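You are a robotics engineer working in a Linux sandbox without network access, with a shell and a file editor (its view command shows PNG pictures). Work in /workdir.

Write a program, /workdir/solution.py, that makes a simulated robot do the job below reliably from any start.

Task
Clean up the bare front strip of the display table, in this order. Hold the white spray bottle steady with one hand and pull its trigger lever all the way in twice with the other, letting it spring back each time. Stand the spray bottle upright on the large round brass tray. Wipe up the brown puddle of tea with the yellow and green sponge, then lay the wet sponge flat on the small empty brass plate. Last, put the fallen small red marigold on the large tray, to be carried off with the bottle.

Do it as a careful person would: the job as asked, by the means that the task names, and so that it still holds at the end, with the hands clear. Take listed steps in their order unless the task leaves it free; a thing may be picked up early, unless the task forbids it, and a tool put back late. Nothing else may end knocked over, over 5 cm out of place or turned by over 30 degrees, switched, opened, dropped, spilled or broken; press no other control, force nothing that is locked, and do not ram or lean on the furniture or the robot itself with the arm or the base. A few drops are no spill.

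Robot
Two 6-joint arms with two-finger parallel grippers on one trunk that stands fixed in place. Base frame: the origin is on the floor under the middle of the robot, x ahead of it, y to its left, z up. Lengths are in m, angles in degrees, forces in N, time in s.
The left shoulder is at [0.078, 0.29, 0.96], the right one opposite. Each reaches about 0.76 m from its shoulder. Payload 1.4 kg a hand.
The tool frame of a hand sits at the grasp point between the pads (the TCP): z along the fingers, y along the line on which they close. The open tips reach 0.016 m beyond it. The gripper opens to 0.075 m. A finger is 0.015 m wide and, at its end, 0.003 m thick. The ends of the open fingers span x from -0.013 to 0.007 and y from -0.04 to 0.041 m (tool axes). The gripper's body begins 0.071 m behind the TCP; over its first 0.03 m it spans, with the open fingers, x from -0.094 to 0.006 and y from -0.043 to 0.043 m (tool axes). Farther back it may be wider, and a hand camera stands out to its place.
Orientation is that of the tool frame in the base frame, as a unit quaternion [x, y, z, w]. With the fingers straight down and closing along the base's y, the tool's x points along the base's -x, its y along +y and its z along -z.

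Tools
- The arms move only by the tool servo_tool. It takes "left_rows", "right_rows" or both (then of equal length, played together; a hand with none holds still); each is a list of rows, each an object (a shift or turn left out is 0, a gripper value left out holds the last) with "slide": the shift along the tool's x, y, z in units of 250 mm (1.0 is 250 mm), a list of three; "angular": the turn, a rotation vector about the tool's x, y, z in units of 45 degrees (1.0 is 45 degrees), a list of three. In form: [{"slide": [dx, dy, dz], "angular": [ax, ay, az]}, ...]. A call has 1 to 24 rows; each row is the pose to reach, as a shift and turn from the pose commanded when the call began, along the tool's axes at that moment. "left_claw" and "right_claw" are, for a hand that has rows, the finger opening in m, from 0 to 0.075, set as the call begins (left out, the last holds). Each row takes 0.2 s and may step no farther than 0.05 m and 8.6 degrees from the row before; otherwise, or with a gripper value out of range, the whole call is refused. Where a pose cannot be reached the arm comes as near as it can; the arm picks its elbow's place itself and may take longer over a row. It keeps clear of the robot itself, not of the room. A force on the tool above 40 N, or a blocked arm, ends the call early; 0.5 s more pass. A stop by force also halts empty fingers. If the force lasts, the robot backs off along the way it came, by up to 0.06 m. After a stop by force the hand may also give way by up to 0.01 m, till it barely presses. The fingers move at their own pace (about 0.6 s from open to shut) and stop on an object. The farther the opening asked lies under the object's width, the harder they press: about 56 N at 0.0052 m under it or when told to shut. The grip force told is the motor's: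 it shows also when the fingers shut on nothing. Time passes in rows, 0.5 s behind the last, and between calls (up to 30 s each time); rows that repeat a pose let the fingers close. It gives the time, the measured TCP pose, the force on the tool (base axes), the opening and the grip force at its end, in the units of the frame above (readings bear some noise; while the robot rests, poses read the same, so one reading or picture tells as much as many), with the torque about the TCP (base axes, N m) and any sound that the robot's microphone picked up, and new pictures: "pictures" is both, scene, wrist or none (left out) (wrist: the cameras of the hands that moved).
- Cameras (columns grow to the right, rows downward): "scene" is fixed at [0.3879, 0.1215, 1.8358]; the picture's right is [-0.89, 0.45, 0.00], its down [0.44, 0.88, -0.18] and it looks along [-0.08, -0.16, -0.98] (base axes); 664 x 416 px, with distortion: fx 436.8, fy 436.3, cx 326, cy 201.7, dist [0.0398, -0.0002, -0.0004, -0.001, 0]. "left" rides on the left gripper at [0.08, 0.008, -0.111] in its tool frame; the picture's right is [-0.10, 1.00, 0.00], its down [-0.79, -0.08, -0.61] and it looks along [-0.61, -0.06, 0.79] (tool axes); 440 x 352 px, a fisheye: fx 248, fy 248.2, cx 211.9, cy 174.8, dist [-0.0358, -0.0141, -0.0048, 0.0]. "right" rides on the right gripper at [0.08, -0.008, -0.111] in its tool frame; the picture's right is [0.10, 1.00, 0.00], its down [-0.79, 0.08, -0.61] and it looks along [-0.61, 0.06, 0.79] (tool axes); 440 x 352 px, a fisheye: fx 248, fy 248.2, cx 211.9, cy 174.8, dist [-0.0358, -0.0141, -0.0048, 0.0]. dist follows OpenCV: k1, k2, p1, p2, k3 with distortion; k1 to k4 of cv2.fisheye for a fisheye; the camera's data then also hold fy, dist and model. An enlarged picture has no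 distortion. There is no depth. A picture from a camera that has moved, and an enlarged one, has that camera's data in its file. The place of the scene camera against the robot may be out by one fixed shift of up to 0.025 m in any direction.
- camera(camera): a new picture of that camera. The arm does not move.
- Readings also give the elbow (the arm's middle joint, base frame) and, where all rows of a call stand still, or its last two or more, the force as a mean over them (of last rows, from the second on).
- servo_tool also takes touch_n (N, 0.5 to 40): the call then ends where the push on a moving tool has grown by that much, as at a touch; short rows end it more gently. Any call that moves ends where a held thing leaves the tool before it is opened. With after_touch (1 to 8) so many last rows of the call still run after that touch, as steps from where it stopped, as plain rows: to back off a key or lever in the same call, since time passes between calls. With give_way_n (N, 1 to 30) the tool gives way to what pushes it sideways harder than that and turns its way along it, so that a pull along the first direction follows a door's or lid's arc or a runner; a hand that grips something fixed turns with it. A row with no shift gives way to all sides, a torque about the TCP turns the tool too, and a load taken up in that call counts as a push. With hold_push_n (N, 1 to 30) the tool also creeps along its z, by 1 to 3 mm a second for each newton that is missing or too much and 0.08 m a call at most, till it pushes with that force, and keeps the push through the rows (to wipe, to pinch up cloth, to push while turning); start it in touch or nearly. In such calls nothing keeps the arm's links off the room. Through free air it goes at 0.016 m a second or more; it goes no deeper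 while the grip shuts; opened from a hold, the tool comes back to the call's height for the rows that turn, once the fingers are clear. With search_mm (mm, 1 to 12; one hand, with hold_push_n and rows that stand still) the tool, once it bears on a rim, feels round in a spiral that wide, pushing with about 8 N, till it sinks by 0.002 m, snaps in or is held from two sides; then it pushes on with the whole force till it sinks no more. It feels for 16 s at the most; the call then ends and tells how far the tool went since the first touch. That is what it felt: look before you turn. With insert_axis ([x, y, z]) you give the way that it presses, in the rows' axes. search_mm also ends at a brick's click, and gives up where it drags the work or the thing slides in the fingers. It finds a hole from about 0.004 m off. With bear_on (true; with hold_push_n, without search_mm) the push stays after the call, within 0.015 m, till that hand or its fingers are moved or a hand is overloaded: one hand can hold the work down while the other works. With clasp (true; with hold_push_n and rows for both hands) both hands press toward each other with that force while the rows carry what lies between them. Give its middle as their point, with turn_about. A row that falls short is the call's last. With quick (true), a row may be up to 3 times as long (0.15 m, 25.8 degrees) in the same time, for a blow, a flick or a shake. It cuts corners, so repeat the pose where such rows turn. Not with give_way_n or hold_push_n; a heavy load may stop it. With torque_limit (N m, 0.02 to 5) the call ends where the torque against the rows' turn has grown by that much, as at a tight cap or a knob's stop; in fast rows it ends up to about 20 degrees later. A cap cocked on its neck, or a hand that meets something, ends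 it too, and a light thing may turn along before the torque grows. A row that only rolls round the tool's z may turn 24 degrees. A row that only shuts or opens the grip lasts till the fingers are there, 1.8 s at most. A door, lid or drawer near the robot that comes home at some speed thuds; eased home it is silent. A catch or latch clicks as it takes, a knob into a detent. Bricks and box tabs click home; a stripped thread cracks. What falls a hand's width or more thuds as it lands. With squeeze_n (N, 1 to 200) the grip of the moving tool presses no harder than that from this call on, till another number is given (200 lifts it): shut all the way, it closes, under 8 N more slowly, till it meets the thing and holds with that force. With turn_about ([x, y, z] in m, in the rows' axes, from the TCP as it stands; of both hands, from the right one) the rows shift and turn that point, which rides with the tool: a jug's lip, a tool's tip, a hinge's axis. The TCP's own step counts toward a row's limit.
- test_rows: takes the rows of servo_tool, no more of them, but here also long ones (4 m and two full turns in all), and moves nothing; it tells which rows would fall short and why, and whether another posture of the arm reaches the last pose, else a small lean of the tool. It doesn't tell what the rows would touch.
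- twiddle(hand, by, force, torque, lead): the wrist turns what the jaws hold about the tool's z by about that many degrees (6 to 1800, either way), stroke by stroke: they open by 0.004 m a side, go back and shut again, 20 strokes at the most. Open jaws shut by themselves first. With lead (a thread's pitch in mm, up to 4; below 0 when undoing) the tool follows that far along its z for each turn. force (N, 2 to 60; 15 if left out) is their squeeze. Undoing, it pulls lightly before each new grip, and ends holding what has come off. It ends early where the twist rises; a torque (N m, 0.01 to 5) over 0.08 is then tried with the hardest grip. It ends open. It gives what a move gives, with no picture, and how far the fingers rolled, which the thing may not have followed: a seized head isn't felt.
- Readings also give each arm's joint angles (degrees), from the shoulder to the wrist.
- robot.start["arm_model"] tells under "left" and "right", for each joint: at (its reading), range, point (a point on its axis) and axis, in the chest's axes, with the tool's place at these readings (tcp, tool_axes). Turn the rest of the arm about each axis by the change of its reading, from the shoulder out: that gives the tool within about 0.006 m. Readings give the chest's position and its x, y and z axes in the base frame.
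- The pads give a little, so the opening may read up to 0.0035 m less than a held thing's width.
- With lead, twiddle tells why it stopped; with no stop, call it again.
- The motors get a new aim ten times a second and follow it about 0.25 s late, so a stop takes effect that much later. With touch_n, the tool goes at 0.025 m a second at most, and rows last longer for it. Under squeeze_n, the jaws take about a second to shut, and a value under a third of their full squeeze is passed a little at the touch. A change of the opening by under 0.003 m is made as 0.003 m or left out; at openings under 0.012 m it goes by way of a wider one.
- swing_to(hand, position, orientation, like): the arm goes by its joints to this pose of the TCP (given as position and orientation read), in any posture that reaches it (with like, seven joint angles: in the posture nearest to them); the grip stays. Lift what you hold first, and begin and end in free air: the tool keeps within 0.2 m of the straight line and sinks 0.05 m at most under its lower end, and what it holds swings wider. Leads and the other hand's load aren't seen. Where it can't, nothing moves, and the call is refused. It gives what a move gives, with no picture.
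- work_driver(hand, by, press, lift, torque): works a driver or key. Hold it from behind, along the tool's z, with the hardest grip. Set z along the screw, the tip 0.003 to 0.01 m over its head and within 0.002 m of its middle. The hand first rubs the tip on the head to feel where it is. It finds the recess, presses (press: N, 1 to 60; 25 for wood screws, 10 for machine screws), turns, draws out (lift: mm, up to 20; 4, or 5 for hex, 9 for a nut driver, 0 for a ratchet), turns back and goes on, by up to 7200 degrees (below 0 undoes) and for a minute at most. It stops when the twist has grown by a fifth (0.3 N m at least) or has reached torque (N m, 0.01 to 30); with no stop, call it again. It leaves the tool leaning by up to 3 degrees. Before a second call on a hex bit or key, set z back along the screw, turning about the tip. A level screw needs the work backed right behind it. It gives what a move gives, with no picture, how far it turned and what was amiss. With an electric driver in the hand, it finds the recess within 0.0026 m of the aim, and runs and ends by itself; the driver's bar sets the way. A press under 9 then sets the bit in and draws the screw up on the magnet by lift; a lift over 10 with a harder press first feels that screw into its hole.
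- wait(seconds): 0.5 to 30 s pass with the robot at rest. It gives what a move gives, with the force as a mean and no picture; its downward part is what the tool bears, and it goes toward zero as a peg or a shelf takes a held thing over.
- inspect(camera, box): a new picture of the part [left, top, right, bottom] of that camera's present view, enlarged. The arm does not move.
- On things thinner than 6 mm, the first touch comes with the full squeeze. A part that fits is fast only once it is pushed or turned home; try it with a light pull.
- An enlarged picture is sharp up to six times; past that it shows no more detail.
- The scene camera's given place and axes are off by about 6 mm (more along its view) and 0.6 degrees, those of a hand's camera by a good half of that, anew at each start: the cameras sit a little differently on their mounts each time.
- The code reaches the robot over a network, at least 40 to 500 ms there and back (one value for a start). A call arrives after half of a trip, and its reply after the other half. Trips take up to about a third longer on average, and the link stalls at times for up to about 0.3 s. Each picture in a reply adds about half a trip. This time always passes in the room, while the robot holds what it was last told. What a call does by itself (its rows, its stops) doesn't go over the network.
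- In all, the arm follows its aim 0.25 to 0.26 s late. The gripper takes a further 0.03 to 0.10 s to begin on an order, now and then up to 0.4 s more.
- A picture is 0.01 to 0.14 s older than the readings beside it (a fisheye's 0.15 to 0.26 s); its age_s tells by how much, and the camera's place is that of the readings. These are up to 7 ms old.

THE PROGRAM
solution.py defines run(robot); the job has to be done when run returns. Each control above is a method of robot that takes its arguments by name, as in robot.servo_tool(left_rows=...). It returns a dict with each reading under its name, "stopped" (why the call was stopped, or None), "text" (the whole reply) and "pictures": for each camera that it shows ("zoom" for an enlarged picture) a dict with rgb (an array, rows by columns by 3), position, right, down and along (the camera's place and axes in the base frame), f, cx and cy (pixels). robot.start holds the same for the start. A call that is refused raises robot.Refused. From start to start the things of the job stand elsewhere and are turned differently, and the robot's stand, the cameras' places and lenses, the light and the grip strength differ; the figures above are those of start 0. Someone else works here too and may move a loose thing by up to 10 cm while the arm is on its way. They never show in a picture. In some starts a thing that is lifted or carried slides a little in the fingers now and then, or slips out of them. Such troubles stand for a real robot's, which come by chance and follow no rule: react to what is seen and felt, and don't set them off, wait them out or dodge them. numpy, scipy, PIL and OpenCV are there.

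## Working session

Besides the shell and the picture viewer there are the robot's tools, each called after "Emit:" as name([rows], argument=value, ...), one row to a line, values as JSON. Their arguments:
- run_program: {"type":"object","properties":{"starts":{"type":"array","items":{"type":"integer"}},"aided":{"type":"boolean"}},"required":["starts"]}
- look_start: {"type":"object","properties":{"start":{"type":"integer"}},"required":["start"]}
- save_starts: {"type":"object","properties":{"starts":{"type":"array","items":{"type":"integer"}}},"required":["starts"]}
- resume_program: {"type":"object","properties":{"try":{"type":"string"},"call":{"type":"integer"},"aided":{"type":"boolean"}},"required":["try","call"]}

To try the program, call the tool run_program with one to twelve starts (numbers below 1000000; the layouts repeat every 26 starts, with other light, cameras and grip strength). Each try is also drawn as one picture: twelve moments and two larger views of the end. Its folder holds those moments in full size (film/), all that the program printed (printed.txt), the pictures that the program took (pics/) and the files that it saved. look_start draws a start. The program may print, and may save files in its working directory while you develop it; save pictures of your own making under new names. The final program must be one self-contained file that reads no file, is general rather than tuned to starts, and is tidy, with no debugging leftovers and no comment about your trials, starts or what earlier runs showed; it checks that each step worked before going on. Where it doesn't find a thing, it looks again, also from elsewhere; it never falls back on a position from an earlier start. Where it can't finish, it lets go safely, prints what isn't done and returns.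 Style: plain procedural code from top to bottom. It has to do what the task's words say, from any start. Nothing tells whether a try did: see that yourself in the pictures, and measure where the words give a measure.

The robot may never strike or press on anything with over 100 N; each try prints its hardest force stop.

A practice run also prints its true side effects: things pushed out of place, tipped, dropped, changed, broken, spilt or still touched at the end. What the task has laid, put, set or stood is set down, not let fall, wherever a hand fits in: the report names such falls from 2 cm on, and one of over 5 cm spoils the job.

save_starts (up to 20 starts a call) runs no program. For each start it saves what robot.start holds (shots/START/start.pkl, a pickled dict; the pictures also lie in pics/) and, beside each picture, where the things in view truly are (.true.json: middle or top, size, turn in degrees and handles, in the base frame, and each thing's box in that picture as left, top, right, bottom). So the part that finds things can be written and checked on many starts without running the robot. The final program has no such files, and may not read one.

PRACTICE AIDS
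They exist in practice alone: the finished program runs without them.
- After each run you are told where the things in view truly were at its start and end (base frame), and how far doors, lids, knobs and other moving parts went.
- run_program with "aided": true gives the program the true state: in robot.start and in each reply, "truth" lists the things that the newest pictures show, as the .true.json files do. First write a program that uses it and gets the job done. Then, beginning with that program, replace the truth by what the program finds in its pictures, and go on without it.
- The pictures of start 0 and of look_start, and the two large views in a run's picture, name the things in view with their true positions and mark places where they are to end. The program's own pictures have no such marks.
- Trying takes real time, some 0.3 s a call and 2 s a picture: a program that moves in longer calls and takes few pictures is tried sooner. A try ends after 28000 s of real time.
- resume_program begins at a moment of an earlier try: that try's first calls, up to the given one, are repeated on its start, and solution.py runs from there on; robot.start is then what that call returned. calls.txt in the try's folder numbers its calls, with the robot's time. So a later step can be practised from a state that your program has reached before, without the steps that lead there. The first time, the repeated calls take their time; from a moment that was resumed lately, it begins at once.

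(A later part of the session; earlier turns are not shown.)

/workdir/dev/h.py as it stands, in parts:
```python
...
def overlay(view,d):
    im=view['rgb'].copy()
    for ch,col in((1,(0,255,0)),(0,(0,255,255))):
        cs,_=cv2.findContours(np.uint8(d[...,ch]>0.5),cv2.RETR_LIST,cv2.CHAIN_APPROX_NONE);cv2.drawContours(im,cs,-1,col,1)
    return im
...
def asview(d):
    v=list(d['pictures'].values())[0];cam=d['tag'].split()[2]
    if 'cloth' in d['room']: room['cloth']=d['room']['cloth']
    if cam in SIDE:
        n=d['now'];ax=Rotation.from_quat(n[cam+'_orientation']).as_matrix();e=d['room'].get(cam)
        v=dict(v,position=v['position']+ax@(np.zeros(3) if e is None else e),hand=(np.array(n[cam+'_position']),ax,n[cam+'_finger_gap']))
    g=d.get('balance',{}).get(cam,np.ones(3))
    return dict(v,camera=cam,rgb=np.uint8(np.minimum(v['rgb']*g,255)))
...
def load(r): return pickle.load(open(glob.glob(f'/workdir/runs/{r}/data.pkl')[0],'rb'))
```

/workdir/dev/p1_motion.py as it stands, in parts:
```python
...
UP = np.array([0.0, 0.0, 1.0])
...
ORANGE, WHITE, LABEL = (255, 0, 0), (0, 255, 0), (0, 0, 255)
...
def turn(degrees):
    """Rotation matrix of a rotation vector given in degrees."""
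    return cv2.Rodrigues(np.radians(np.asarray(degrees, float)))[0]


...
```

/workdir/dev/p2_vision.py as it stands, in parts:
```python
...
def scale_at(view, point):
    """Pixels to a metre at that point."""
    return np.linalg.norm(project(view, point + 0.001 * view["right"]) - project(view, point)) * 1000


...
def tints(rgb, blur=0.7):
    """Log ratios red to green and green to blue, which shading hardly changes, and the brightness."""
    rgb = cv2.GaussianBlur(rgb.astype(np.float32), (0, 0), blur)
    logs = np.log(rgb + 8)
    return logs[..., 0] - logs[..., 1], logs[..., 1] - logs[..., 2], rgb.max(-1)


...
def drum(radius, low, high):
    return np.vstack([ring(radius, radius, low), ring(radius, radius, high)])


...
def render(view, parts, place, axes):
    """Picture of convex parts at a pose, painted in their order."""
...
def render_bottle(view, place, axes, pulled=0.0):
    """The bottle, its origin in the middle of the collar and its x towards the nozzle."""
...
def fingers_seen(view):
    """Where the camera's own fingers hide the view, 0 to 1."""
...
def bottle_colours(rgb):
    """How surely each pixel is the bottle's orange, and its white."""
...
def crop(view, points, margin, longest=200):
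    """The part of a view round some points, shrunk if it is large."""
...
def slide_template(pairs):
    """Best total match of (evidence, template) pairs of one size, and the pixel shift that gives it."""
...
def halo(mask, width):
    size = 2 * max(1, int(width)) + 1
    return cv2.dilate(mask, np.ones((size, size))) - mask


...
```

```bash
cd /workdir && cat dev/p3_task.py | sed -n 1,330p
```

```text
def look(robot, camera, around=None, half=0.08):
    """A new picture; with `around`, enlarged to `half` metres on each side of that point."""
    view = robot.camera(camera=camera)["pictures"][camera]
    if camera in SIDE and mount[camera] is None and gap(camera) > 0.07:
        mount[camera] = mount_error(view, *tool(camera), gap(camera))
    if around is not None:
        middle, size = project(view, around), half * scale_at(view, around)
        limit = np.array(view["rgb"].shape[1::-1])
        box = np.r_[np.clip(middle - size, 0, limit - 40), np.clip(middle + size, 40, limit)]
        view = robot.inspect(camera=camera, box=[int(edge) for edge in box])["pictures"]["zoom"]
    if camera in SIDE:
        error = np.zeros(3) if mount[camera] is None else mount[camera]
        view = dict(view, position=view["position"] + tool(camera)[1] @ error, hand=(*tool(camera), gap(camera)))
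    return dict(view, camera=camera, rgb=np.uint8(np.minimum(view["rgb"] * balance[camera], 255)))


def search(robot, find, near=None):
    """What `find` makes of the first view in which it succeeds: from above, from above again, then from each hand."""
    for camera, around in (("scene", None), ("scene", near), ("left", None), ("right", None)):
        if camera in SIDE:
            fold_to(robot, camera, -25 * SIDE[camera])
        found = find(look(robot, camera, around, 0.2))
        note("search", find.__name__, camera, found)
        if camera in SIDE:
            park(robot, camera)
        if found:
            return dict(found, camera=camera)
    return None


def find_bottle(robot, view):
    """The standing bottle, confirmed in an enlarged picture."""
    tried = []
    for guess, _ in bottle_from_above(view):
        if len(tried) < 3 and all(apart(guess, other) > 0.08 for other in tried):
            tried.append(guess)
            close = look(robot, view["camera"], guess - 0.03 * UP, 0.16)
            for place, yaw in bottle_from_above(close)[:3]:
                found = fit_bottle(close, place, yaw, [0.01, 0.01, view_slack(close), 15, *[view_lean(close)] * 2, 0.01])
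                note("candidate", found)
                if found and found["match"][0] > 0.58 and found["match"][1] > 0.7:
                    return found
    return None


def search_bottle(robot):
    return search(robot, lambda view: find_bottle(robot, view))


def apart(first, second):
    return np.linalg.norm((first - second)[:2])


def for_hand(hand, thing):
    """Where this hand's readings put a thing: the fixed camera and each arm are a little off."""
    return thing["place"] + shift[hand] * (thing["camera"] == "scene")


def learn_shift(hand, seen, place):
    """Take the hand's offset from a thing seen both ways, if it is one that the mounts and joints can explain."""
    if seen["camera"] == "scene" and apart(place, seen["place"]) < 0.07:
        shift[hand] = (place - seen["place"]) * [1, 1, 0]
    note("shift", hand, shift[hand])


def let_go(robot, hand, away, opening=0.075):
    """Open the fingers and draw the hand back."""
    grip(robot, hand, opening)
    move(robot, hand, tool(hand)[0] + away)


def bottle_near(robot, hand, place, yaw):
    found = bottle_from_hand(look(robot, hand, place + 0.012 * UP), place, yaw)
    note("bottle_near", hand, found)
    return found if found and found["match"][0] > 0.5 and found["match"][1] > 0.2 else None


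def roll_to(bottle, azimuth):
    """The roll that sets a hand square to the bottle as its own camera sees it."""
    return np.clip(bottle["lean"] @ heading(azimuth), -6, 6)


def head_point(place, yaw):
    return place + 0.008 * heading(yaw) + 0.039 * UP


def head_leeway(hand, place, azimuth, pitch):
    if abs(wrap(azimuth - outward(hand, place))) > 85:
        return -90
    return min(leeway(hand, head_point(place, azimuth) - back * heading(azimuth), attitude(azimuth, pitch))
               for back in (0.0, 0.11))


def lift_leeway(place, pitch):
    return head_leeway("left", place + 0.04 * UP, outward("left", place), pitch)


def plan_head_grip(bottle, tried):
    """The hand, azimuth and pitch for taking the bottle by its head: the left hand if it can, and not at full stretch.

    Grips like those already `tried` count for less."""
    lift = {pitch: lift_leeway(bottle["place"], pitch) for pitch in (25, 15)}
    options = []
    for hand, facing, skew, pitch in product(SIDE, (0, 180), range(-24, 25, 6), lift):
        azimuth = wrap(bottle["yaw"] + facing + skew)
        spare = head_leeway(hand, bottle["place"], azimuth, pitch)
        if hand == "left":
            spare, cost = min(spare, lift[pitch]), 7 * sum(other[::2] == (hand, pitch) for other in tried)
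        else:
            cost = 15 + 30 * sum(other[0] == hand for other in tried)
        if spare > 6:
            options.append((cost + abs(skew) + 0.8 * (25 - pitch) + 2.5 * max(0, EASY_REACH - spare), hand, azimuth, pitch))
    return min(options)[1:] if options else None


def take_bottle(robot, hand, seen, azimuth, pitch):
    """Home in on the bottle's head and grip it by its flat sides."""
    place, yaw = for_hand(hand, seen), seen["yaw"]
    reach(robot, hand, head_point(place, yaw) - 0.13 * heading(azimuth), attitude(azimuth, pitch), 0.0, claw=0.075)
    if seen["camera"] == "scene":
        again = find_bottle(robot, look(robot, "scene"))
        if again and (apart(again["place"], seen["place"]) > 0.012 or abs(wrap(again["yaw"] - yaw)) > 12):
            return None
    for slack, agreed in ((0.08, 0), (0.035, 0.015), (0.03, 0.015), (0.02, 0.02)):
        near = bottle_near(robot, hand, place, yaw)
        if near is None or apart(near["place"], place) > slack:
            return None
        back = 0.085 * (apart(near["place"], place) > agreed)
        place, axes = near["place"], attitude(azimuth, pitch, roll_to(near, azimuth))
        if not settle(robot, hand, head_point(place, near["yaw"]) - back * heading(azimuth), axes):
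            let_go(robot, hand, -0.06 * heading(azimuth))
            return None
        if not back:
            break
    grip(robot, hand, 0.0, 6, squeeze_n=200)
    if not 0.017 < gap(hand) < 0.03:
        let_go(robot, hand, -0.1 * heading(azimuth))
        return None
    facing = 180 * (abs(wrap(yaw - azimuth)) > 90)
    place = tool(hand)[0] - head_point(0, azimuth + facing)
    learn_shift(hand, seen, place)
    note("peek")
    return dict(hand=hand, place=place, azimuth=azimuth, share=0, facing=facing, pitch=pitch,
                roll=roll_to(near, azimuth), swerve=azimuth - outward(hand, place))


def hold_pose(bottle, place, azimuth):
    """The pose of the hand on the upright bottle with its collar at `place` and the fingers pointing to `azimuth`.

    The roll measured at the grip counts for less the farther the wrist has turned since."""
    turned = azimuth - outward(bottle["hand"], place) - bottle["swerve"]
    roll = bottle["roll"] * max(0, np.cos(np.radians(turned)))
    return head_point(place, azimuth + bottle["facing"]), attitude(azimuth, bottle["pitch"], roll)


def lead_bottle(robot, bottle, *legs):
    """Lead the held bottle along legs of (collar place, azimuth, share of its weight borne, rows), easing each one.

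    True if it got there and is still held."""
    hand, state, waypoints = bottle["hand"], np.r_[bottle["place"], bottle["azimuth"], bottle["share"]], []
    for place, azimuth, share, rows in legs:
        start, end = state, np.r_[place, azimuth, share]
        for part in np.arange(1, rows + 1) / rows:
            state = start + (end - start) * (part - np.sin(2 * np.pi * part) / 12)
            waypoints.append(braced(hand, *hold_pose(bottle, state[:3], state[3]), state[4] * BOTTLE_WEIGHT))
    bottle.update(place=state[:3], azimuth=state[3], share=state[4])
    arrived = command(robot, hand, waypoints, 0.049, 8.4)
    note("peek")
    return arrived and gap(hand) > 0.015


def spin_bottle(robot, bottle, place, azimuth):
    """Turn the held bottle where it stands, or slide it to a place nearby, with part of its weight taken off."""
    rows = 2 + int(abs(azimuth - bottle["azimuth"]) / 5 + apart(place, bottle["place"]) / 0.008)
    return lead_bottle(robot, bottle, (bottle["place"], bottle["azimuth"], 0.4, 3), (place, azimuth, 0.4, rows),
                       (place, azimuth, 0, 3))


def release_bottle(robot, bottle, height):
    """Bring the hand square over the bottle's foot, the collar at `height`, and only then let go."""
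    hand = bottle["hand"]
    for _ in range(3):
        place, axes = tool(hand)
        azimuth = azimuth_of(axes[:, 1]) - 90
        lean = axes @ hold_pose(bottle, place, azimuth)[1].T
        foot = place - lean @ head_point(COLLAR * UP, azimuth + bottle["facing"])
        note("release", turn_of(lean), foot)
        if gap(hand) < 0.015 or (np.linalg.norm(turn_of(lean)) < 3 and foot[2] + COLLAR < height + 0.012):
            break
        command(robot, hand, [hold_pose(bottle, np.r_[foot[:2], height - 0.003], azimuth)], 0.01, 2)
        note("peek")
    let_go(robot, hand, -0.11 * heading(azimuth))


def turn_for_left(robot, bottle):
    """With the right hand, turn the bottle, and draw it nearer if need be, so that the left hand can take it."""
    toward = -heading(outward("left", bottle["place"]))
    place = next(bottle["place"] + way * toward for way in np.arange(0, 0.3, 0.02)
                 if lift_leeway(bottle["place"] + way * toward, 15) > EASY_REACH or way > 0.15)
    azimuth = max(range(-60, 11, 5), key=lambda option: min(head_leeway("left", place, option, 15),
                                                            head_leeway("right", place, option, bottle["pitch"])))
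    spin_bottle(robot, bottle, place, azimuth)
    release_bottle(robot, bottle, place[2])


def lever_point(place, yaw, azimuth):
    """Between the neck and the lever, low enough for the fingers to pass under the head."""
    return place + 0.016 * heading(yaw) - 0.024 * UP - 0.007 * heading(azimuth)


def lever_is_back(robot, near):
    found = fit_bottle(look(robot, "right", near["place"] + 0.012 * UP), near["place"], near["yaw"],
                       [0.008, 0.008, 0.008, 3, 3, 3, 20], 10.0)
    note("lever", found and found["pulled"], found and found["match"])
    return found is not None and found["pulled"] < 8


def pull_trigger(robot, bottle):
    """With the right hand, pinch the lever against the neck of the held bottle and let it spring back, till twice done."""
    place = bottle["place"] - shift["left"] + shift["right"]
    yaw, azimuth = bottle["azimuth"] + bottle["facing"], bottle["azimuth"] + 90
    start = lever_point(place, yaw, azimuth) - 0.11 * heading(azimuth)
    pitch = next((pitch for pitch in (0, 5, 10, 15) if leeway("right", start, attitude(azimuth, pitch)) > 3), 20)
    reach(robot, "right", start, attitude(azimuth, pitch), 0.0, claw=0.075)
    for back in (0.06, 0.035, 0.0):
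        near = bottle_near(robot, "right", place, yaw)
        if near is None:
            break
        place, square = near["place"], azimuth + np.clip(wrap(near["yaw"] - yaw), -6, 6)
        axes = turn(5 * np.cross(heading(yaw), UP)) @ attitude(square, pitch, roll_to(near, square))
        if not settle(robot, "right", lever_point(place, near["yaw"], square) - back * heading(square), axes, 0.0015):
            break
    else:
        shift["right"] = (place - bottle["place"] + shift["left"]) * [1, 1, 0]
        while room["pulls"] < 2 and gap("left") > 0.015:
            grip(robot, "right", 0.0, 8, squeeze_n=200)
            pulled = now["heard"] == "click" or 0.04 < gap("right") < 0.055
            grip(robot, "right", 0.075, 6)
            room["pulls"] += pulled
            if not (pulled and lever_is_back(robot, near)):
                break
    let_go(robot, "right", -0.1 * heading(azimuth))
    park(robot, "right")


def carry_to_tray(robot, bottle):
    """Lift the held bottle over the tray, see that the tray is still there, and stand the bottle off its middle."""
    height, place = bottle["place"][2], bottle["place"]
    tray = find_tray(look(robot, "scene"))
    tray = dict(tray, camera="scene") if tray else room["tray"]
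    legs = [(place + 0.04 * UP, bottle["azimuth"], 1.05, 7)]
    for _ in range(3):
        azimuth = outward("left", tray["place"]) - 30
        goal = np.r_[for_hand("left", tray)[:2], height + DISH_FLOOR] + 0.009 * heading(azimuth + 90)
        rows = min(17, 5 + int(apart(goal, bottle["place"]) / 0.02))
        note("goal", goal, azimuth)
        if not lead_bottle(robot, bottle, *legs, (goal + 0.035 * UP, azimuth, 1, rows)):
            return height
        legs, again = [], find_tray(look(robot, "scene"))
        note("tray again", again)
        if again is None or apart(again["place"], tray["place"]) < 0.015:
            break
        tray = dict(again, camera="scene")
    lead_bottle(robot, bottle, (goal - 0.01 * UP, azimuth, 1, 12), (goal - 0.003 * UP, azimuth, 0, 8))
    return goal[2]


def stands_on(tray, bottle):
    foot = ring(0.053, 0.029, 0, 2.6) @ turn(UP * bottle["yaw"]).T + bottle["place"]
    note("foot reach", max(apart(point, tray["place"]) for point in foot))
    return max(apart(point, tray["place"]) for point in foot) < TRAY[0] - 0.016


def do_bottle(robot):
    """Pull the trigger twice and stand the bottle on the tray."""
    note("watch", "spray bottle")
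    tried = []
    for attempts_left in range(7, -1, -1):
        seen, room["tray"] = search_bottle(robot), search(robot, find_tray)
        if seen is None or room["tray"] is None:
            return False
        if room["pulls"] >= 2 and stands_on(room["tray"], seen):
            room["bottle"] = seen
            return True
        plan = plan_head_grip(seen, tried)
        note("plan", plan)
        if plan is None or not attempts_left:
            return False
        tried.append(plan)
        hand = plan[0]
        bottle = take_bottle(robot, hand, seen, *plan[1:])
        if bottle and hand == "right":
            turn_for_left(robot, bottle)
        elif bottle:
            height = bottle["place"][2]
            if spin_bottle(robot, bottle, bottle["place"], outward(hand, bottle["place"])):
                for _ in range(2):
                    if room["pulls"] < 2:
                        pull_trigger(robot, bottle)
                if room["pulls"] >= 2:
                    height = carry_to_tray(robot, bottle)
            release_bottle(robot, bottle, height)
        park(robot, hand)


def take_from_table(robot, hand, seen, find, plan, above, wide, shut, squeeze):
    """Home in on a thing, close from `wide` to `shut` with the TCP `above` its origin, and lift it a little.

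    `plan` gives the azimuth and pitch for a thing, or None. Gives the TCP's height at the grip and the pitch."""
    thing = dict(seen, place=for_hand(hand, seen))
    grasp = plan(thing)
    if grasp is None:
        return None
    hover = thing["place"] + (above + 0.065) * UP - 0.03 * heading(grasp[0])
    reach(robot, hand, hover, attitude(*grasp), 0.08, claw=wide)
    for clearances, slack in (([0.04], 0.025 if seen["camera"] == "scene" else 0.07), ([0.028, 0.015, 0.0], 0.02)):
        expected, thing = thing["place"], find(dict(look(robot, hand), near=thing["place"]))
        note("near", thing)
        if thing and apart(thing["place"], expected) > slack:
            park(robot, hand)
            again = find(look(robot, "scene"))
            if again and apart(again["place"], seen["place"]) < 0.008:
                learn_shift(hand, seen, thing["place"])
            return None
        grasp = thing and plan(thing)
        if grasp is None:
            return None
        place, axes = thing["place"] + above * UP, attitude(*grasp)
```

```bash
cd /workdir && cat dev/h.py dev/t22.py dev/p4_dev.py; ls runs | grep 155; ls runs/029_start155 | head -50
```

```text
import pickle,glob,sys,re,json,time
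sys.path.insert(0,'/workdir/dev');from show import sheet
exec(open('/workdir/dev/p1_motion.py').read()+open('/workdir/dev/p2_vision.py').read())
np.set_printoptions(precision=2,suppress=True,linewidth=200)
def truth(s):
    T={}
    for c in ('scene','left','right'):
        for t in json.load(open(f'/workdir/shots/{s%26 if s>=40 else s}/pics/000_{c}.true.json'))['things']: T.setdefault(t['name'],t)
    return T
def overlay(view,d):
    im=view['rgb'].copy()
    for ch,col in((1,(0,255,0)),(0,(0,255,255))):
        cs,_=cv2.findContours(np.uint8(d[...,ch]>0.5),cv2.RETR_LIST,cv2.CHAIN_APPROX_NONE);cv2.drawContours(im,cs,-1,col,1)
    return im
from scipy.spatial.transform import Rotation
def asview(d):
    v=list(d['pictures'].values())[0];cam=d['tag'].split()[2]
    if 'cloth' in d['room']: room['cloth']=d['room']['cloth']
    if cam in SIDE:
        n=d['now'];ax=Rotation.from_quat(n[cam+'_orientation']).as_matrix();e=d['room'].get(cam)
        v=dict(v,position=v['position']+ax@(np.zeros(3) if e is None else e),hand=(np.array(n[cam+'_position']),ax,n[cam+'_finger_gap']))
    g=d.get('balance',{}).get(cam,np.ones(3))
    return dict(v,camera=cam,rgb=np.uint8(np.minimum(v['rgb']*g,255)))
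def tr(d,name):
    return next((np.array(t['centre']) for t in d['truth'] or [] if t['name']==name),None)
def load(r): return pickle.load(open(glob.glob(f'/workdir/runs/{r}/data.pkl')[0],'rb'))
exec(open('/workdir/dev/h.py').read())
from multiprocessing import Pool
def job(r):
    log=open(f'/workdir/runs/{r}/log.txt').read();out=[]
    for hand in SIDE:
        F=re.findall(r'bottle_near '+hand+r' \{place=\[(.*?)\] yaw=(\S+) lean=\[(.*?)\]',log)
        L=[d for d in load(r) if f'inspect {hand} bottle_near' in d['tag']]
        for k in range(min(len(L),len(F),2 if hand=='left' else 3)):
            v=asview(L[k]);p=np.array(F[k][0].split(),float);yaw=float(F[k][1]);az=azimuth_of(v['hand'][1][:,2])
            f=bottle_from_hand(v,p,yaw)
            out.append(('| ' if k==0 else '')+','.join(f'{x:.0f}' for x in (f['place']-p)@turn(UP*az)*1000)+f"({f['match'][0]:.2f})".replace('0.','.'))
    return r[9:]+' '+' '.join(out).replace('-0','0')
with Pool(2) as P:
    for o in P.map(job,[r.split('/')[-2] for r in sorted(glob.glob('/workdir/runs/02[123]*/data.pkl'))]): print(o)


import pickle
np.set_printoptions(precision=4, suppress=True, linewidth=220)
DATA = []
ROBOT = []
WATCH = ["spray bottle"]
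LOG = open("log.txt", "w")


def brief(value):
    if isinstance(value, dict):
        return "{" + " ".join(f"{k}={len(v) if k == 'points' else brief(np.round(v[:2], 1) if k == 'lean' else v)}" for k, v in value.items() if k not in ("hold", "pulled", "axes")) + "}"
    if isinstance(value, (float, np.floating)):
        return f"{value:.4g}"
    if isinstance(value, (tuple, list)):
        return "(" + " ".join(brief(v) for v in value) + ")"
    return str(value)


def note(*what):
    if what[0] == "watch":
        WATCH[:] = what[1:]
        return
    if what[0] == "peek":
        ROBOT[0].camera(camera=what[1] if len(what) > 1 else "scene")
        return
    print("   #", *[brief(w) for w in what], file=LOG, flush=True)


class Logged:
    def __init__(self, robot):
        self.robot, self.start, self.Refused, self.count = robot, robot.start, robot.Refused, 0

    def __getattr__(self, name):
        def call(**options):
            import inspect
            reply = getattr(self.robot, name)(**options)
            self.count += 1
            who = [f.function for f in inspect.stack()[1:5] if f.function not in ("command", "move", "sweep", "call")][:2]
            text = f"{self.count} {'<'.join(who)}"
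            for hand in SIDE:
                if hand + "_rows" in options:
                    rows = options[hand + "_rows"]
                    want = tool(hand)[0] + tool(hand)[1] @ np.array(rows[-1]["slide"]) * 0.25
                    cmd = aim[hand][0] + aim[hand][1] @ np.array(rows[-1]["slide"]) * 0.25
                    axes = Rotation.from_quat(reply[hand + "_orientation"]).as_matrix()
                    text += (f" {hand[0]} n{len(rows)} at {np.array(reply[hand + '_position'])} err {np.round((reply[hand + '_position'] - want) * 1000, 1)}"
                             f" sag {np.round((reply[hand + '_position'] - cmd) * 1000).astype(int)} az {azimuth_of(axes[:, 1]) - 90:.1f} p {-np.degrees(np.arcsin(axes[2, 2])):.1f} r {np.degrees(np.arcsin(axes[2, 1])):.1f}"
                             f" F {reply[hand + '_contact_force']} gap {reply[hand + '_finger_gap']} {reply[hand + '_grip_force']}")
            if reply.get("stopped"):
                text += " STOP " + str(reply["stopped"])
            extra = [l for l in reply["text"].splitlines() if not l.startswith(("stops so", "left_", "right_", "chest", "time_s", "stopped", "left j", "right j")) and name == "servo_tool"]
            text += " | ".join([""] + extra)[:300]
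            if reply.get("pictures"):
                DATA.append(dict(tag=f"{self.count} {name} {options.get('camera')} {who[-1]}", pictures=reply["pictures"], truth=reply.get("truth"),
                                 now={k: v for k, v in now.items() if k not in ("pictures", "truth", "text", "arm_model")}, room=dict(room, **mount), balance=dict(balance)))
                text += f" {name} {options.get('camera')}"
                if name == "camera":
                    for t in reply.get("truth") or []:
                        if t["name"] in WATCH:
                            text += f" T:{t['name'][:5]} {t['centre']} y{t.get('yaw')} t{t.get('tilt')} z{t.get('foot_top_z', [0])[0]}"
                        if t["name"] == "spray bottle trigger" and "spray bottle" in WATCH:
                            text += f" trig {t['now']}"
            if name != "inspect":
                print(text, file=LOG, flush=True)
            return reply
        return call


plain_run = run


def run(robot):
    try:
        ROBOT.append(Logged(robot))
        plain_run(ROBOT[0])
    finally:
        pickle.dump(DATA, open("data.pkl", "wb"))
        pickle.dump(now["arm_model"], open("arm.pkl", "wb"))
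029_start155
arm.pkl
calls.txt
data.pkl
film
film.png
log.txt
pics
printed.txt
solution.py
```

```bash
cd /workdir && sed -n 330,623p dev/p3_task.py; grep -n "bottle_near" runs/029_start155/log.txt | cut -c1-200 | head -14
```

```text
        place, axes = thing["place"] + above * UP, attitude(*grasp)
        if not all(settle(robot, hand, place + clearance * UP, axes, 0.0025, 3, 0.01) for clearance in clearances):
            let_go(robot, hand, 0.08 * UP, wide)
            return None
    learn_shift(hand, seen, thing["place"])
    note("peek", hand)
    grip(robot, hand, shut, 10, squeeze_n=squeeze)
    height = tool(hand)[0][2]
    settle(robot, hand, np.r_[place[:2], height + 0.03], axes, 0.006)
    if not holding(robot, hand):
        let_go(robot, hand, 0.05 * UP, wide)
        return None
    note("peek", hand)
    return height, grasp[1]


def holding(robot, hand):
    if now[hand + "_grip_force"] < 1.5:
        grip(robot, hand, None, 2)
    return gap(hand) > 0.008 and now[hand + "_grip_force"] >= 1.5


def carry(robot, hand, place, axes, within=0.004):
    return settle(robot, hand, place, axes, within, step=0.02) and holding(robot, hand)


def set_down(robot, hand, height, opening=0.075):
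    """Lower what the hand holds till it rests, let go and draw back."""
    place, axes = tool(hand)
    if holding(robot, hand):
        settle(robot, hand, np.r_[place[:2], height + 0.006], axes, 0.003, 2, 0.008)
        move(robot, hand, np.r_[place[:2], height - 0.003], step=0.005)
    note("peek")
    let_go(robot, hand, 0.06 * UP - 0.03 * axes[:, 2], opening)


def plan_sponge_grip(sponge, offsets):
    """Across the sponge, at a pitch that also lets the right hand reach the places at these offsets from it."""
    facing = outward("right", sponge["place"])
    azimuth = facing + wrap(sponge["yaw"] - facing, 180)
    poses = [(sponge["place"], azimuth)]
    for place in sponge["place"] + offsets:
        poses.append((place + 0.04 * heading(outward("right", place)), outward("right", place)))
    spare = {pitch: min(leeway("right", np.r_[place[:2], TABLE + height], attitude(way, pitch))
                        for place, way in poses for height in (0.02, 0.06)) for pitch in range(45, 91, 5)}
    pitch = max(spare, key=lambda option: min(spare[option], 10) - 0.1 * abs(option - 70))
    return (azimuth, pitch) if spare[pitch] > -4 else None


def plan_wipe(tea, others, pitch):
    """The middle, radius and hand azimuth of a circling wipe that covers the tea and spares the (place, radius) `others`."""
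    middle, tea = (tea.min(0) + tea.max(0)) / 2, tea[::1 + len(tea) // 600]
    points = np.vstack([tea] + [place for place, _ in others])[:, :2]
    offsets = np.stack(np.meshgrid(*[np.arange(-0.04, 0.041, 0.005)] * 2), -1).reshape(-1, 2)
    options = []
    for swerve in range(-45, 61, 15):
        azimuth = outward("right", middle) + swerve
        room_left = min(leeway("right", middle + extreme, attitude(azimuth, pitch))
                        for extreme in (0.04 * heading(azimuth - swerve) + 0.06 * UP, np.array([-0.03, 0, 0.01])))
        local = (points - (middle[:2] + offsets)[:, None]) @ turn(UP * azimuth)[:2, :2]
        outside = np.linalg.norm(np.maximum(np.abs(local) - np.array(SPONGE[:2]) / 2 + 0.007, 0), axis=-1) - 0.007
        for radius in (0.02, 0.025, 0.03):
            cover = radius - outside[:, :len(tea)].max(1)
            clear = (outside[:, len(tea):] - [size for _, size in others]).min(1, initial=1) - radius
            score = (2 * np.minimum(cover, 0.015) + np.minimum(clear, 0.012) - 0.03 * np.linalg.norm(offsets, axis=1)
                     - 0.1 * radius - 1e-5 * abs(swerve) + 0.002 * min(room_left - 6, 0))
            options.append((score.max(), *(middle[:2] + offsets[score.argmax()]), radius, azimuth))
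    _, x, y, radius, azimuth = max(options)
    return np.array([x, y, TABLE]), radius, azimuth


def wipe(robot, middle, radius, axes, height):
    """Press the sponge down lightly and circle it twice, the command led out by as much as the sponge trails it."""
    start = np.r_[middle[:2], height]
    if not carry(robot, "right", start + 0.025 * UP, axes):
        return False
    centre, commanded = aim["right"][0] + start - tool("right")[0], aim["right"][1]
    command(robot, "right", [(centre - 0.012 * UP, commanded)], 0.008)
    centre[2], trail = min(centre[2], aim["right"][0][2] + tool("right")[0][2] - height + 0.012) - 0.012, 0.015
    for _ in range(2):
        lap = [(centre + np.hypot(radius, trail) * heading(angle), commanded) for angle in range(0, 451, 20)]
        if not command(robot, "right", lap, 0.015):
            return False
        trail = np.clip(apart(tool("right")[0] - start, aim["right"][0] - centre), 0.005, 0.03)
        note("trail", trail, apart(tool("right")[0], start))
        note("peek")
    command(robot, "right", [(centre, commanded), (centre + 0.04 * UP, commanded)], 0.012)
    return holding(robot, "right")


def tea_left(robot, solids):
    """What is still wet where the puddle was."""
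    puddle = room["puddle"]
    tea, places = tea_map(without(look(robot, "scene", puddle["place"], 0.13), *solids), 0.045)
    span = np.linalg.norm(puddle["points"] - puddle["place"], axis=1).max() + 0.025
    return places[tea & (np.linalg.norm(places - puddle["place"], axis=-1) < span)]


def wipe_dry(robot, others, solids, pitch, height, aside):
    """Wipe, hold the sponge `aside` to see what is left, and wipe that, till no more than drops remain."""
    tea = room["puddle"]["points"]
    for drops in (12, 40, 80, 140, 200, 200):
        middle, radius, azimuth = plan_wipe(tea, others, pitch)
        note("wipe", middle, radius, azimuth)
        middle = for_hand("right", dict(room["puddle"], place=middle))
        if not (wipe(robot, middle, radius, attitude(azimuth, pitch), height) and carry(robot, "right", *aside, 0.008)):
            return False
        tea = tea_left(robot, solids)
        note("tea left", len(tea))
        if len(tea) < drops:
            return True
    return False


def centre_on_plate(robot, place, axes):
    """Bring the held sponge over the middle of the plate as the hand's own camera sees it."""
    held = sponge_pad(-0.034, 0.016) * [1.15, 1.2, 1] @ turn(UP * azimuth_of(axes[:, 2])).T
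    for _ in range(2):
        near = find_plate(dict(without(look(robot, "right"), held + tool("right")[0]), near=place))
        note("plate near", near)
        if near is None or not carry(robot, "right", np.r_[near["place"][:2], place[2] - 0.007], axes, 0.003):
            break


def do_sponge(robot):
    """Wipe up the tea and lay the sponge on the plate."""
    note("watch", "sponge")
    for attempts_left in range(8, -1, -1):
        sponge, plate = search(robot, find_sponge), search(robot, find_plate)
        if sponge is None or plate is None:
            return False
        if room["dry"] and apart(sponge["place"], plate["place"]) < 0.011 + 0.002 * room["laid"]:
            return True
        marigold = search(robot, find_marigold)
        others = [(room["tray"]["place"], TRAY[0]), (plate["place"], PLATE[0])]
        others += [(marigold["place"], 0.016)] if marigold else []
        solids = [pillar(place, radius + 0.008, 0.03) for place, radius in others]
        solids += [pillar(room["bottle"]["place"], 0.065, 0.28), pillar(plate["place"], 0.06, 0.08)]
        room["puddle"] = room["puddle"] or search(
            robot, lambda view: find_puddle(without(view, pillar(sponge["place"], 0.06, 0.034), *solids)))
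        if room["puddle"] is None or not attempts_left:
            return False
        offsets = np.array([room["puddle"]["place"], plate["place"]]) - sponge["place"]
        taken = take_from_table(robot, "right", sponge, find_sponge, lambda found: plan_sponge_grip(found, offsets),
                                above=-0.009, wide=0.075, shut=SPONGE[1] - 0.01, squeeze=200)
        if taken:
            height, pitch = taken
            over_plate = np.r_[for_hand("right", plate)[:2], height + 0.035], attitude(outward("right", plate["place"]), pitch)
            room["dry"] = room["dry"] or wipe_dry(robot, others, solids, pitch, height, over_plate)
            if holding(robot, "right") and carry(robot, "right", *over_plate, 0.008):
                centre_on_plate(robot, *over_plate)
            set_down(robot, "right", height + DISH_FLOOR)
            room["laid"] += 1
        park(robot, "right")


def overhang(pitch):
    """How far a slanted hand stands out ahead of its TCP."""
    return max(0.012, 0.094 * np.sin(np.radians(pitch)) - 0.071 * np.cos(np.radians(pitch)))


def clear_of(bottle, place, azimuth, pitch):
    """The room between the standing bottle and a slanted hand with its TCP at `place`, as seen from above."""
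    spine = (bottle["place"] - place + np.outer([-0.024, 0, 0.024], heading(bottle["yaw"]))) @ turn(UP * azimuth)
    return np.linalg.norm(np.maximum([spine[:, 0] - overhang(pitch), np.abs(spine[:, 1]) - 0.047], 0), axis=0).min() - 0.03


def plan_marigold_grip(place, tray, bottle):
    """The azimuth and pitch that keep the left hand off the bottle and the display, and its fingers off the tray's rim."""
    options = []
    for swerve, pitch in product(range(-60, 121, 10), (50, 45, 40)):
        azimuth = outward("left", place) + swerve
        fingers = [place + side * (MARIGOLD_GAP / 2 + 0.004) * heading(azimuth + 90) for side in (-1, 1)]
        off_rim = min(abs(apart(finger, tray) - TRAY[0]) for finger in fingers)
        off_cloth = room["cloth"] - place[0] - np.abs(heading(azimuth)) @ [overhang(pitch), 0.045, 0]
        off_bottle = clear_of(bottle, place, azimuth, pitch)
        spare = leeway("left", place + 0.05 * UP, attitude(azimuth, pitch))
        if spare > 4:
            options.append((min(off_bottle, 0.04) + 2 * min(off_rim, 0.025) + min(off_cloth, -0.01)
                            + 0.002 * min(spare, 12) + 0.001 * pitch - 0.0002 * abs(swerve), azimuth, pitch))
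    return max(options)[1:] if options else None


def route_is_free(stops, bottle, pitch):
    """Whether the left hand reaches all (place, azimuth) stops and passes the bottle on the way between them."""
    needed = min(0.025, clear_of(bottle, *stops[0], pitch), clear_of(bottle, *stops[-1], pitch)) - 0.003
    return (all(clear_of(bottle, start + (end - start) * part, first + (last - first) * part, pitch) > needed
                for (start, first), (end, last) in zip(stops, stops[1:]) for part in np.linspace(0.05, 1, 20))
            and all(leeway("left", np.r_[place[:2], TABLE + 0.05], attitude(azimuth, pitch)) > 4
                    for place, azimuth in stops[1:]))


def plan_marigold_route(tray, bottle, pitch):
    """Stops that lead the left hand, round the bottle's front if need be, to a roomy spot on the tray."""
    options = [(np.interp(clear_of(bottle, tray + radius * heading(side), azimuth, pitch), [-1, 0.012, 0.035], [-3, 0.036, 0.06])
                - 0.4 * radius - 0.0001 * abs(wrap(side + 110)) - 0.00002 * abs(azimuth), radius, side, azimuth)
               for radius in (0.06, 0.068, 0.076) for side in range(-180, 180, 10) for azimuth in range(-60, 81, 10)]
    place, axes = tool("left")
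    for _, radius, side, azimuth in sorted(options, reverse=True)[:400]:
        spot = tray + radius * heading(side)
        detour = [bottle["place"] + 0.125 * heading(bearing) for bearing in (-110, -150, 170, 130)]
        for count in range(5):
            stops = [(stop, azimuth) for stop in (*detour[:count], spot - 0.06 * heading(azimuth), spot)]
            if route_is_free([(place, azimuth_of(axes[:, 2])), *stops], bottle, pitch):
                return stops
    return None


def carry_marigold(robot, tray, bottle, height, pitch):
    """Bring the held marigold over a free spot on the tray, checking the tray's place on the way."""
    stops = plan_marigold_route(tray, bottle, pitch)
    note("route", stops, stops and clear_of(bottle, *stops[-1], pitch))
    if stops is None:
        return
    (spot, azimuth), height = stops[-1], height + 0.033
    axes = attitude(azimuth, pitch)
    if all(carry(robot, "left", np.r_[place[:2], height], axes, 0.008) for place, _ in stops[:-1]):
        body = drum(0.055, 0.012, 0.15) @ np.diag([1.15, 0.8, 1]) @ turn(UP * bottle["yaw"]).T
        view = without(look(robot, "left"), drum(0.022, -0.025, 0.012) + tool("left")[0],
                       body + np.r_[bottle["place"][:2], TABLE])
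        near = find_tray(dict(view, near=tray))
        note("tray near", near, tray)
        carry(robot, "left", np.r_[(spot + (near["place"] - tray if near else 0))[:2], height], axes)


def do_marigold(robot):
    """Put the marigold on the tray, beside the bottle."""
    note("watch", "red marigold")
    for attempts_left in range(7, -1, -1):
        tray, bottle = search(robot, find_tray), search_bottle(robot)
        marigold = search(robot, find_marigold, tray and tray["place"])
        if marigold is None or tray is None or bottle is None:
            return False
        if apart(marigold["place"], tray["place"]) < TRAY[0] - 0.014:
            return True
        if not attempts_left:
            return False

        def scenery():
            return for_hand("left", tray), dict(bottle, place=for_hand("left", bottle))
        taken = take_from_table(robot, "left", marigold, find_marigold,
                                lambda found: plan_marigold_grip(found["place"], *scenery()),
                                above=0.008, wide=MARIGOLD_GAP, shut=0.0, squeeze=6)
        if taken:
            carry_marigold(robot, *scenery(), *taken)
            set_down(robot, "left", taken[0] + DISH_FLOOR, MARIGOLD_GAP)
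        park(robot, "left")


def get_ready(robot):
    """Clear the view, find the strip and learn each camera's colours."""
    for hand in SIDE:
        park(robot, hand)
    cloth = search(robot, find_cloth)
    if cloth:
        room["cloth"] = cloth["place"][0]
        views = dict(robot.start["pictures"], scene=look(robot, "scene"))
        balance.update({camera: colour_gains(view) for camera, view in views.items()})
    return cloth is not None


def stand_down(robot):
    """Lower whatever a hand still holds till it touches, let go and draw the arms in."""
    for hand in ("right", "left"):
        aim[hand] = tool(hand)
        if holding(robot, hand) and (hand == "left" or tool(hand)[0][2] < TABLE + 0.1):
            move(robot, hand, tool(hand)[0] - 0.04 * UP, step=0.005, touch_n=10)
        let_go(robot, hand, -0.1 * tool(hand)[1][:, 2])
        park(robot, hand)


def run(robot):
    now.update(robot.start)
    room.update(pulls=0, puddle=None, dry=False, laid=0)
    balance.update(dict.fromkeys(robot.start["pictures"], np.ones(3)))
    for hand in SIDE:
        aim[hand], shift[hand] = tool(hand), np.zeros(3)
        mount[hand] = mount_error(robot.start["pictures"][hand], *tool(hand), gap(hand))
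    done = set()
    try:
        if get_ready(robot):
            for step in [do_bottle, do_sponge, do_marigold] * 2:
                done.discard(step)
                if not step(robot):
                    break
                done.add(step)
    except (robot.Refused, ValueError, cv2.error) as error:
        print("Stopped early:", error)
        stand_down(robot)
    left_over = [text for text, finished in (
        ("pulling the trigger twice", room["pulls"] >= 2), ("standing the bottle on the tray", do_bottle in done),
        ("wiping up the tea", room["dry"]), ("laying the sponge on the plate", do_sponge in done),
        ("putting the marigold on the tray", do_marigold in done)) if not finished]
    print("Not done: " + "; ".join(left_over) if left_over else "The whole job is done.")
17:13 look<bottle_near camera right T:spray [0.578, -0.109, 0.885] y-160.0 t0 z0.75 trig -0.0
18:   # bottle_near right {place=[ 0.5892 -0.0972  0.974 ] yaw=22.37 lean=[-1.4 -0.7] match=(0.9124 0.9652)}
22:18 look<bottle_near camera right T:spray [0.578, -0.109, 0.885] y-160.0 t0 z0.75 trig -0.0
23:   # bottle_near right {place=[ 0.5899 -0.1021  0.9728] yaw=24.04 lean=[-3.  -1.5] match=(0.9381 0.9535)}
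48:39 look<bottle_near camera left T:spray [0.562, -0.115, 0.885] y156.0 t0 z0.75 trig -0.0
49:   # bottle_near left {place=[ 0.5763 -0.1174  0.9619] yaw=334.5 lean=[1.5 2.3] match=(0.9303 0.937)}
54:45 look<bottle_near camera left T:spray [0.562, -0.115, 0.885] y156.0 t0 z0.75 trig -0.0
55:   # bottle_near left {place=[ 0.5765 -0.1184  0.965 ] yaw=337.8 lean=[2.1 0.8] match=(0.8971 0.8929)}
65:55 look<bottle_near camera right T:spray [0.559, -0.122, 0.885] y141.0 t0 z0.75 trig -0.0
66:   # bottle_near right {place=[ 0.555  -0.1087  0.9752] yaw=-39.22 lean=[-0.7 -6.8] match=(0.8504 0.4698)}
71:61 look<bottle_near camera right T:spray [0.559, -0.122, 0.885] y141.0 t0 z0.75 trig -0.0
72:   # bottle_near right {place=[ 0.3986 -0.0261  1.0227] yaw=-38.97 lean=[0. 0.] match=(0 0)}
77:67 look<bottle_near camera right T:spray [0.559, -0.122, 0.885] y141.0 t0 z0.75 trig -0.0
78:   # bottle_near right {place=[ 0.5547 -0.1091  0.9746] yaw=-39.41 lean=[-1.1 -6.5] match=(0.8614 0.4908)}
```

```bash
cd /workdir && cat > dev/t30.py <<'EOF'
exec(open('/workdir/dev/h.py').read())
D=load('029_start155')
d=[d for d in D if d['tag'].startswith('62 ')][0]
view=asview(d);place=np.array([0.555,-0.1087,0.9752]);yaw=-39.2
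small = crop(view, place[None], 1000, 150)
orange, white = bottle_colours(small["rgb"])
for factor in (0.87, 0.93, 1.0, 1.07, 1.15):
    at = view["position"] + (place - view["position"]) * factor
    drawn = render_bottle(small, at, turn(UP * yaw))
    near = np.float32(render(small, [(drum(0.06, -0.05, 0.06), WHITE)], at, np.eye(3))[..., 1])
    rim = halo(drawn[..., 0], 0.004 * scale_at(small, at))
    a=slide_template([(2 * orange - 1, drawn[..., 0] - 0.4 * rim),(white - 1, 0.3 * drawn[..., 1] * near)])
    b=slide_template([(2 * orange - 1, drawn[..., 0] - 0.4 * rim)])
    print(factor,a,b,drawn[...,0].sum(),rim.sum(),(drawn[...,1]*near).sum())
print(np.percentile(tints(view['rgb'])[2],[5,25,50,75,95]), d['balance'])
cv2.imwrite('dev/v.png',np.hstack([overlay(view,render_bottle(view,place,turn(UP*yaw))),np.uint8(np.dstack([*bottle_colours(view['rgb']),fingers_seen(view)])*255)])[...,::-1])
EOF
python3 dev/t30.py
```

```text
0.87 (np.float32(41.869053), array([122.,  71.])) (np.float32(437.65552), array([3., 2.])) 1456.2196 1199.7373 4527.4854
0.93 (np.float32(39.105106), array([119.,  71.])) (np.float32(571.0806), array([0., 2.])) 1281.8118 1129.9333 4010.6416
1.0 (np.float32(38.89302), array([115.,  72.])) (np.float32(665.8645), array([-2.,  2.])) 1116.898 1057.5725 3517.8835
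1.07 (np.float32(35.634426), array([113.,  72.])) (np.float32(565.709), array([-4.,  3.])) 983.5569 992.7961 3111.6313
1.15 (np.float32(20.290625), array([110.,  73.])) (np.float32(281.17892), array([-7.,  4.])) 880.0118 606.2079 2707.7163
[ 24.13  39.07 105.05 129.73 150.76] {'scene': array([1.04, 1.  , 1.  ]), 'right': array([1.03, 1.  , 1.  ]), 'left': array([1.07, 1.  , 1.  ])}
```

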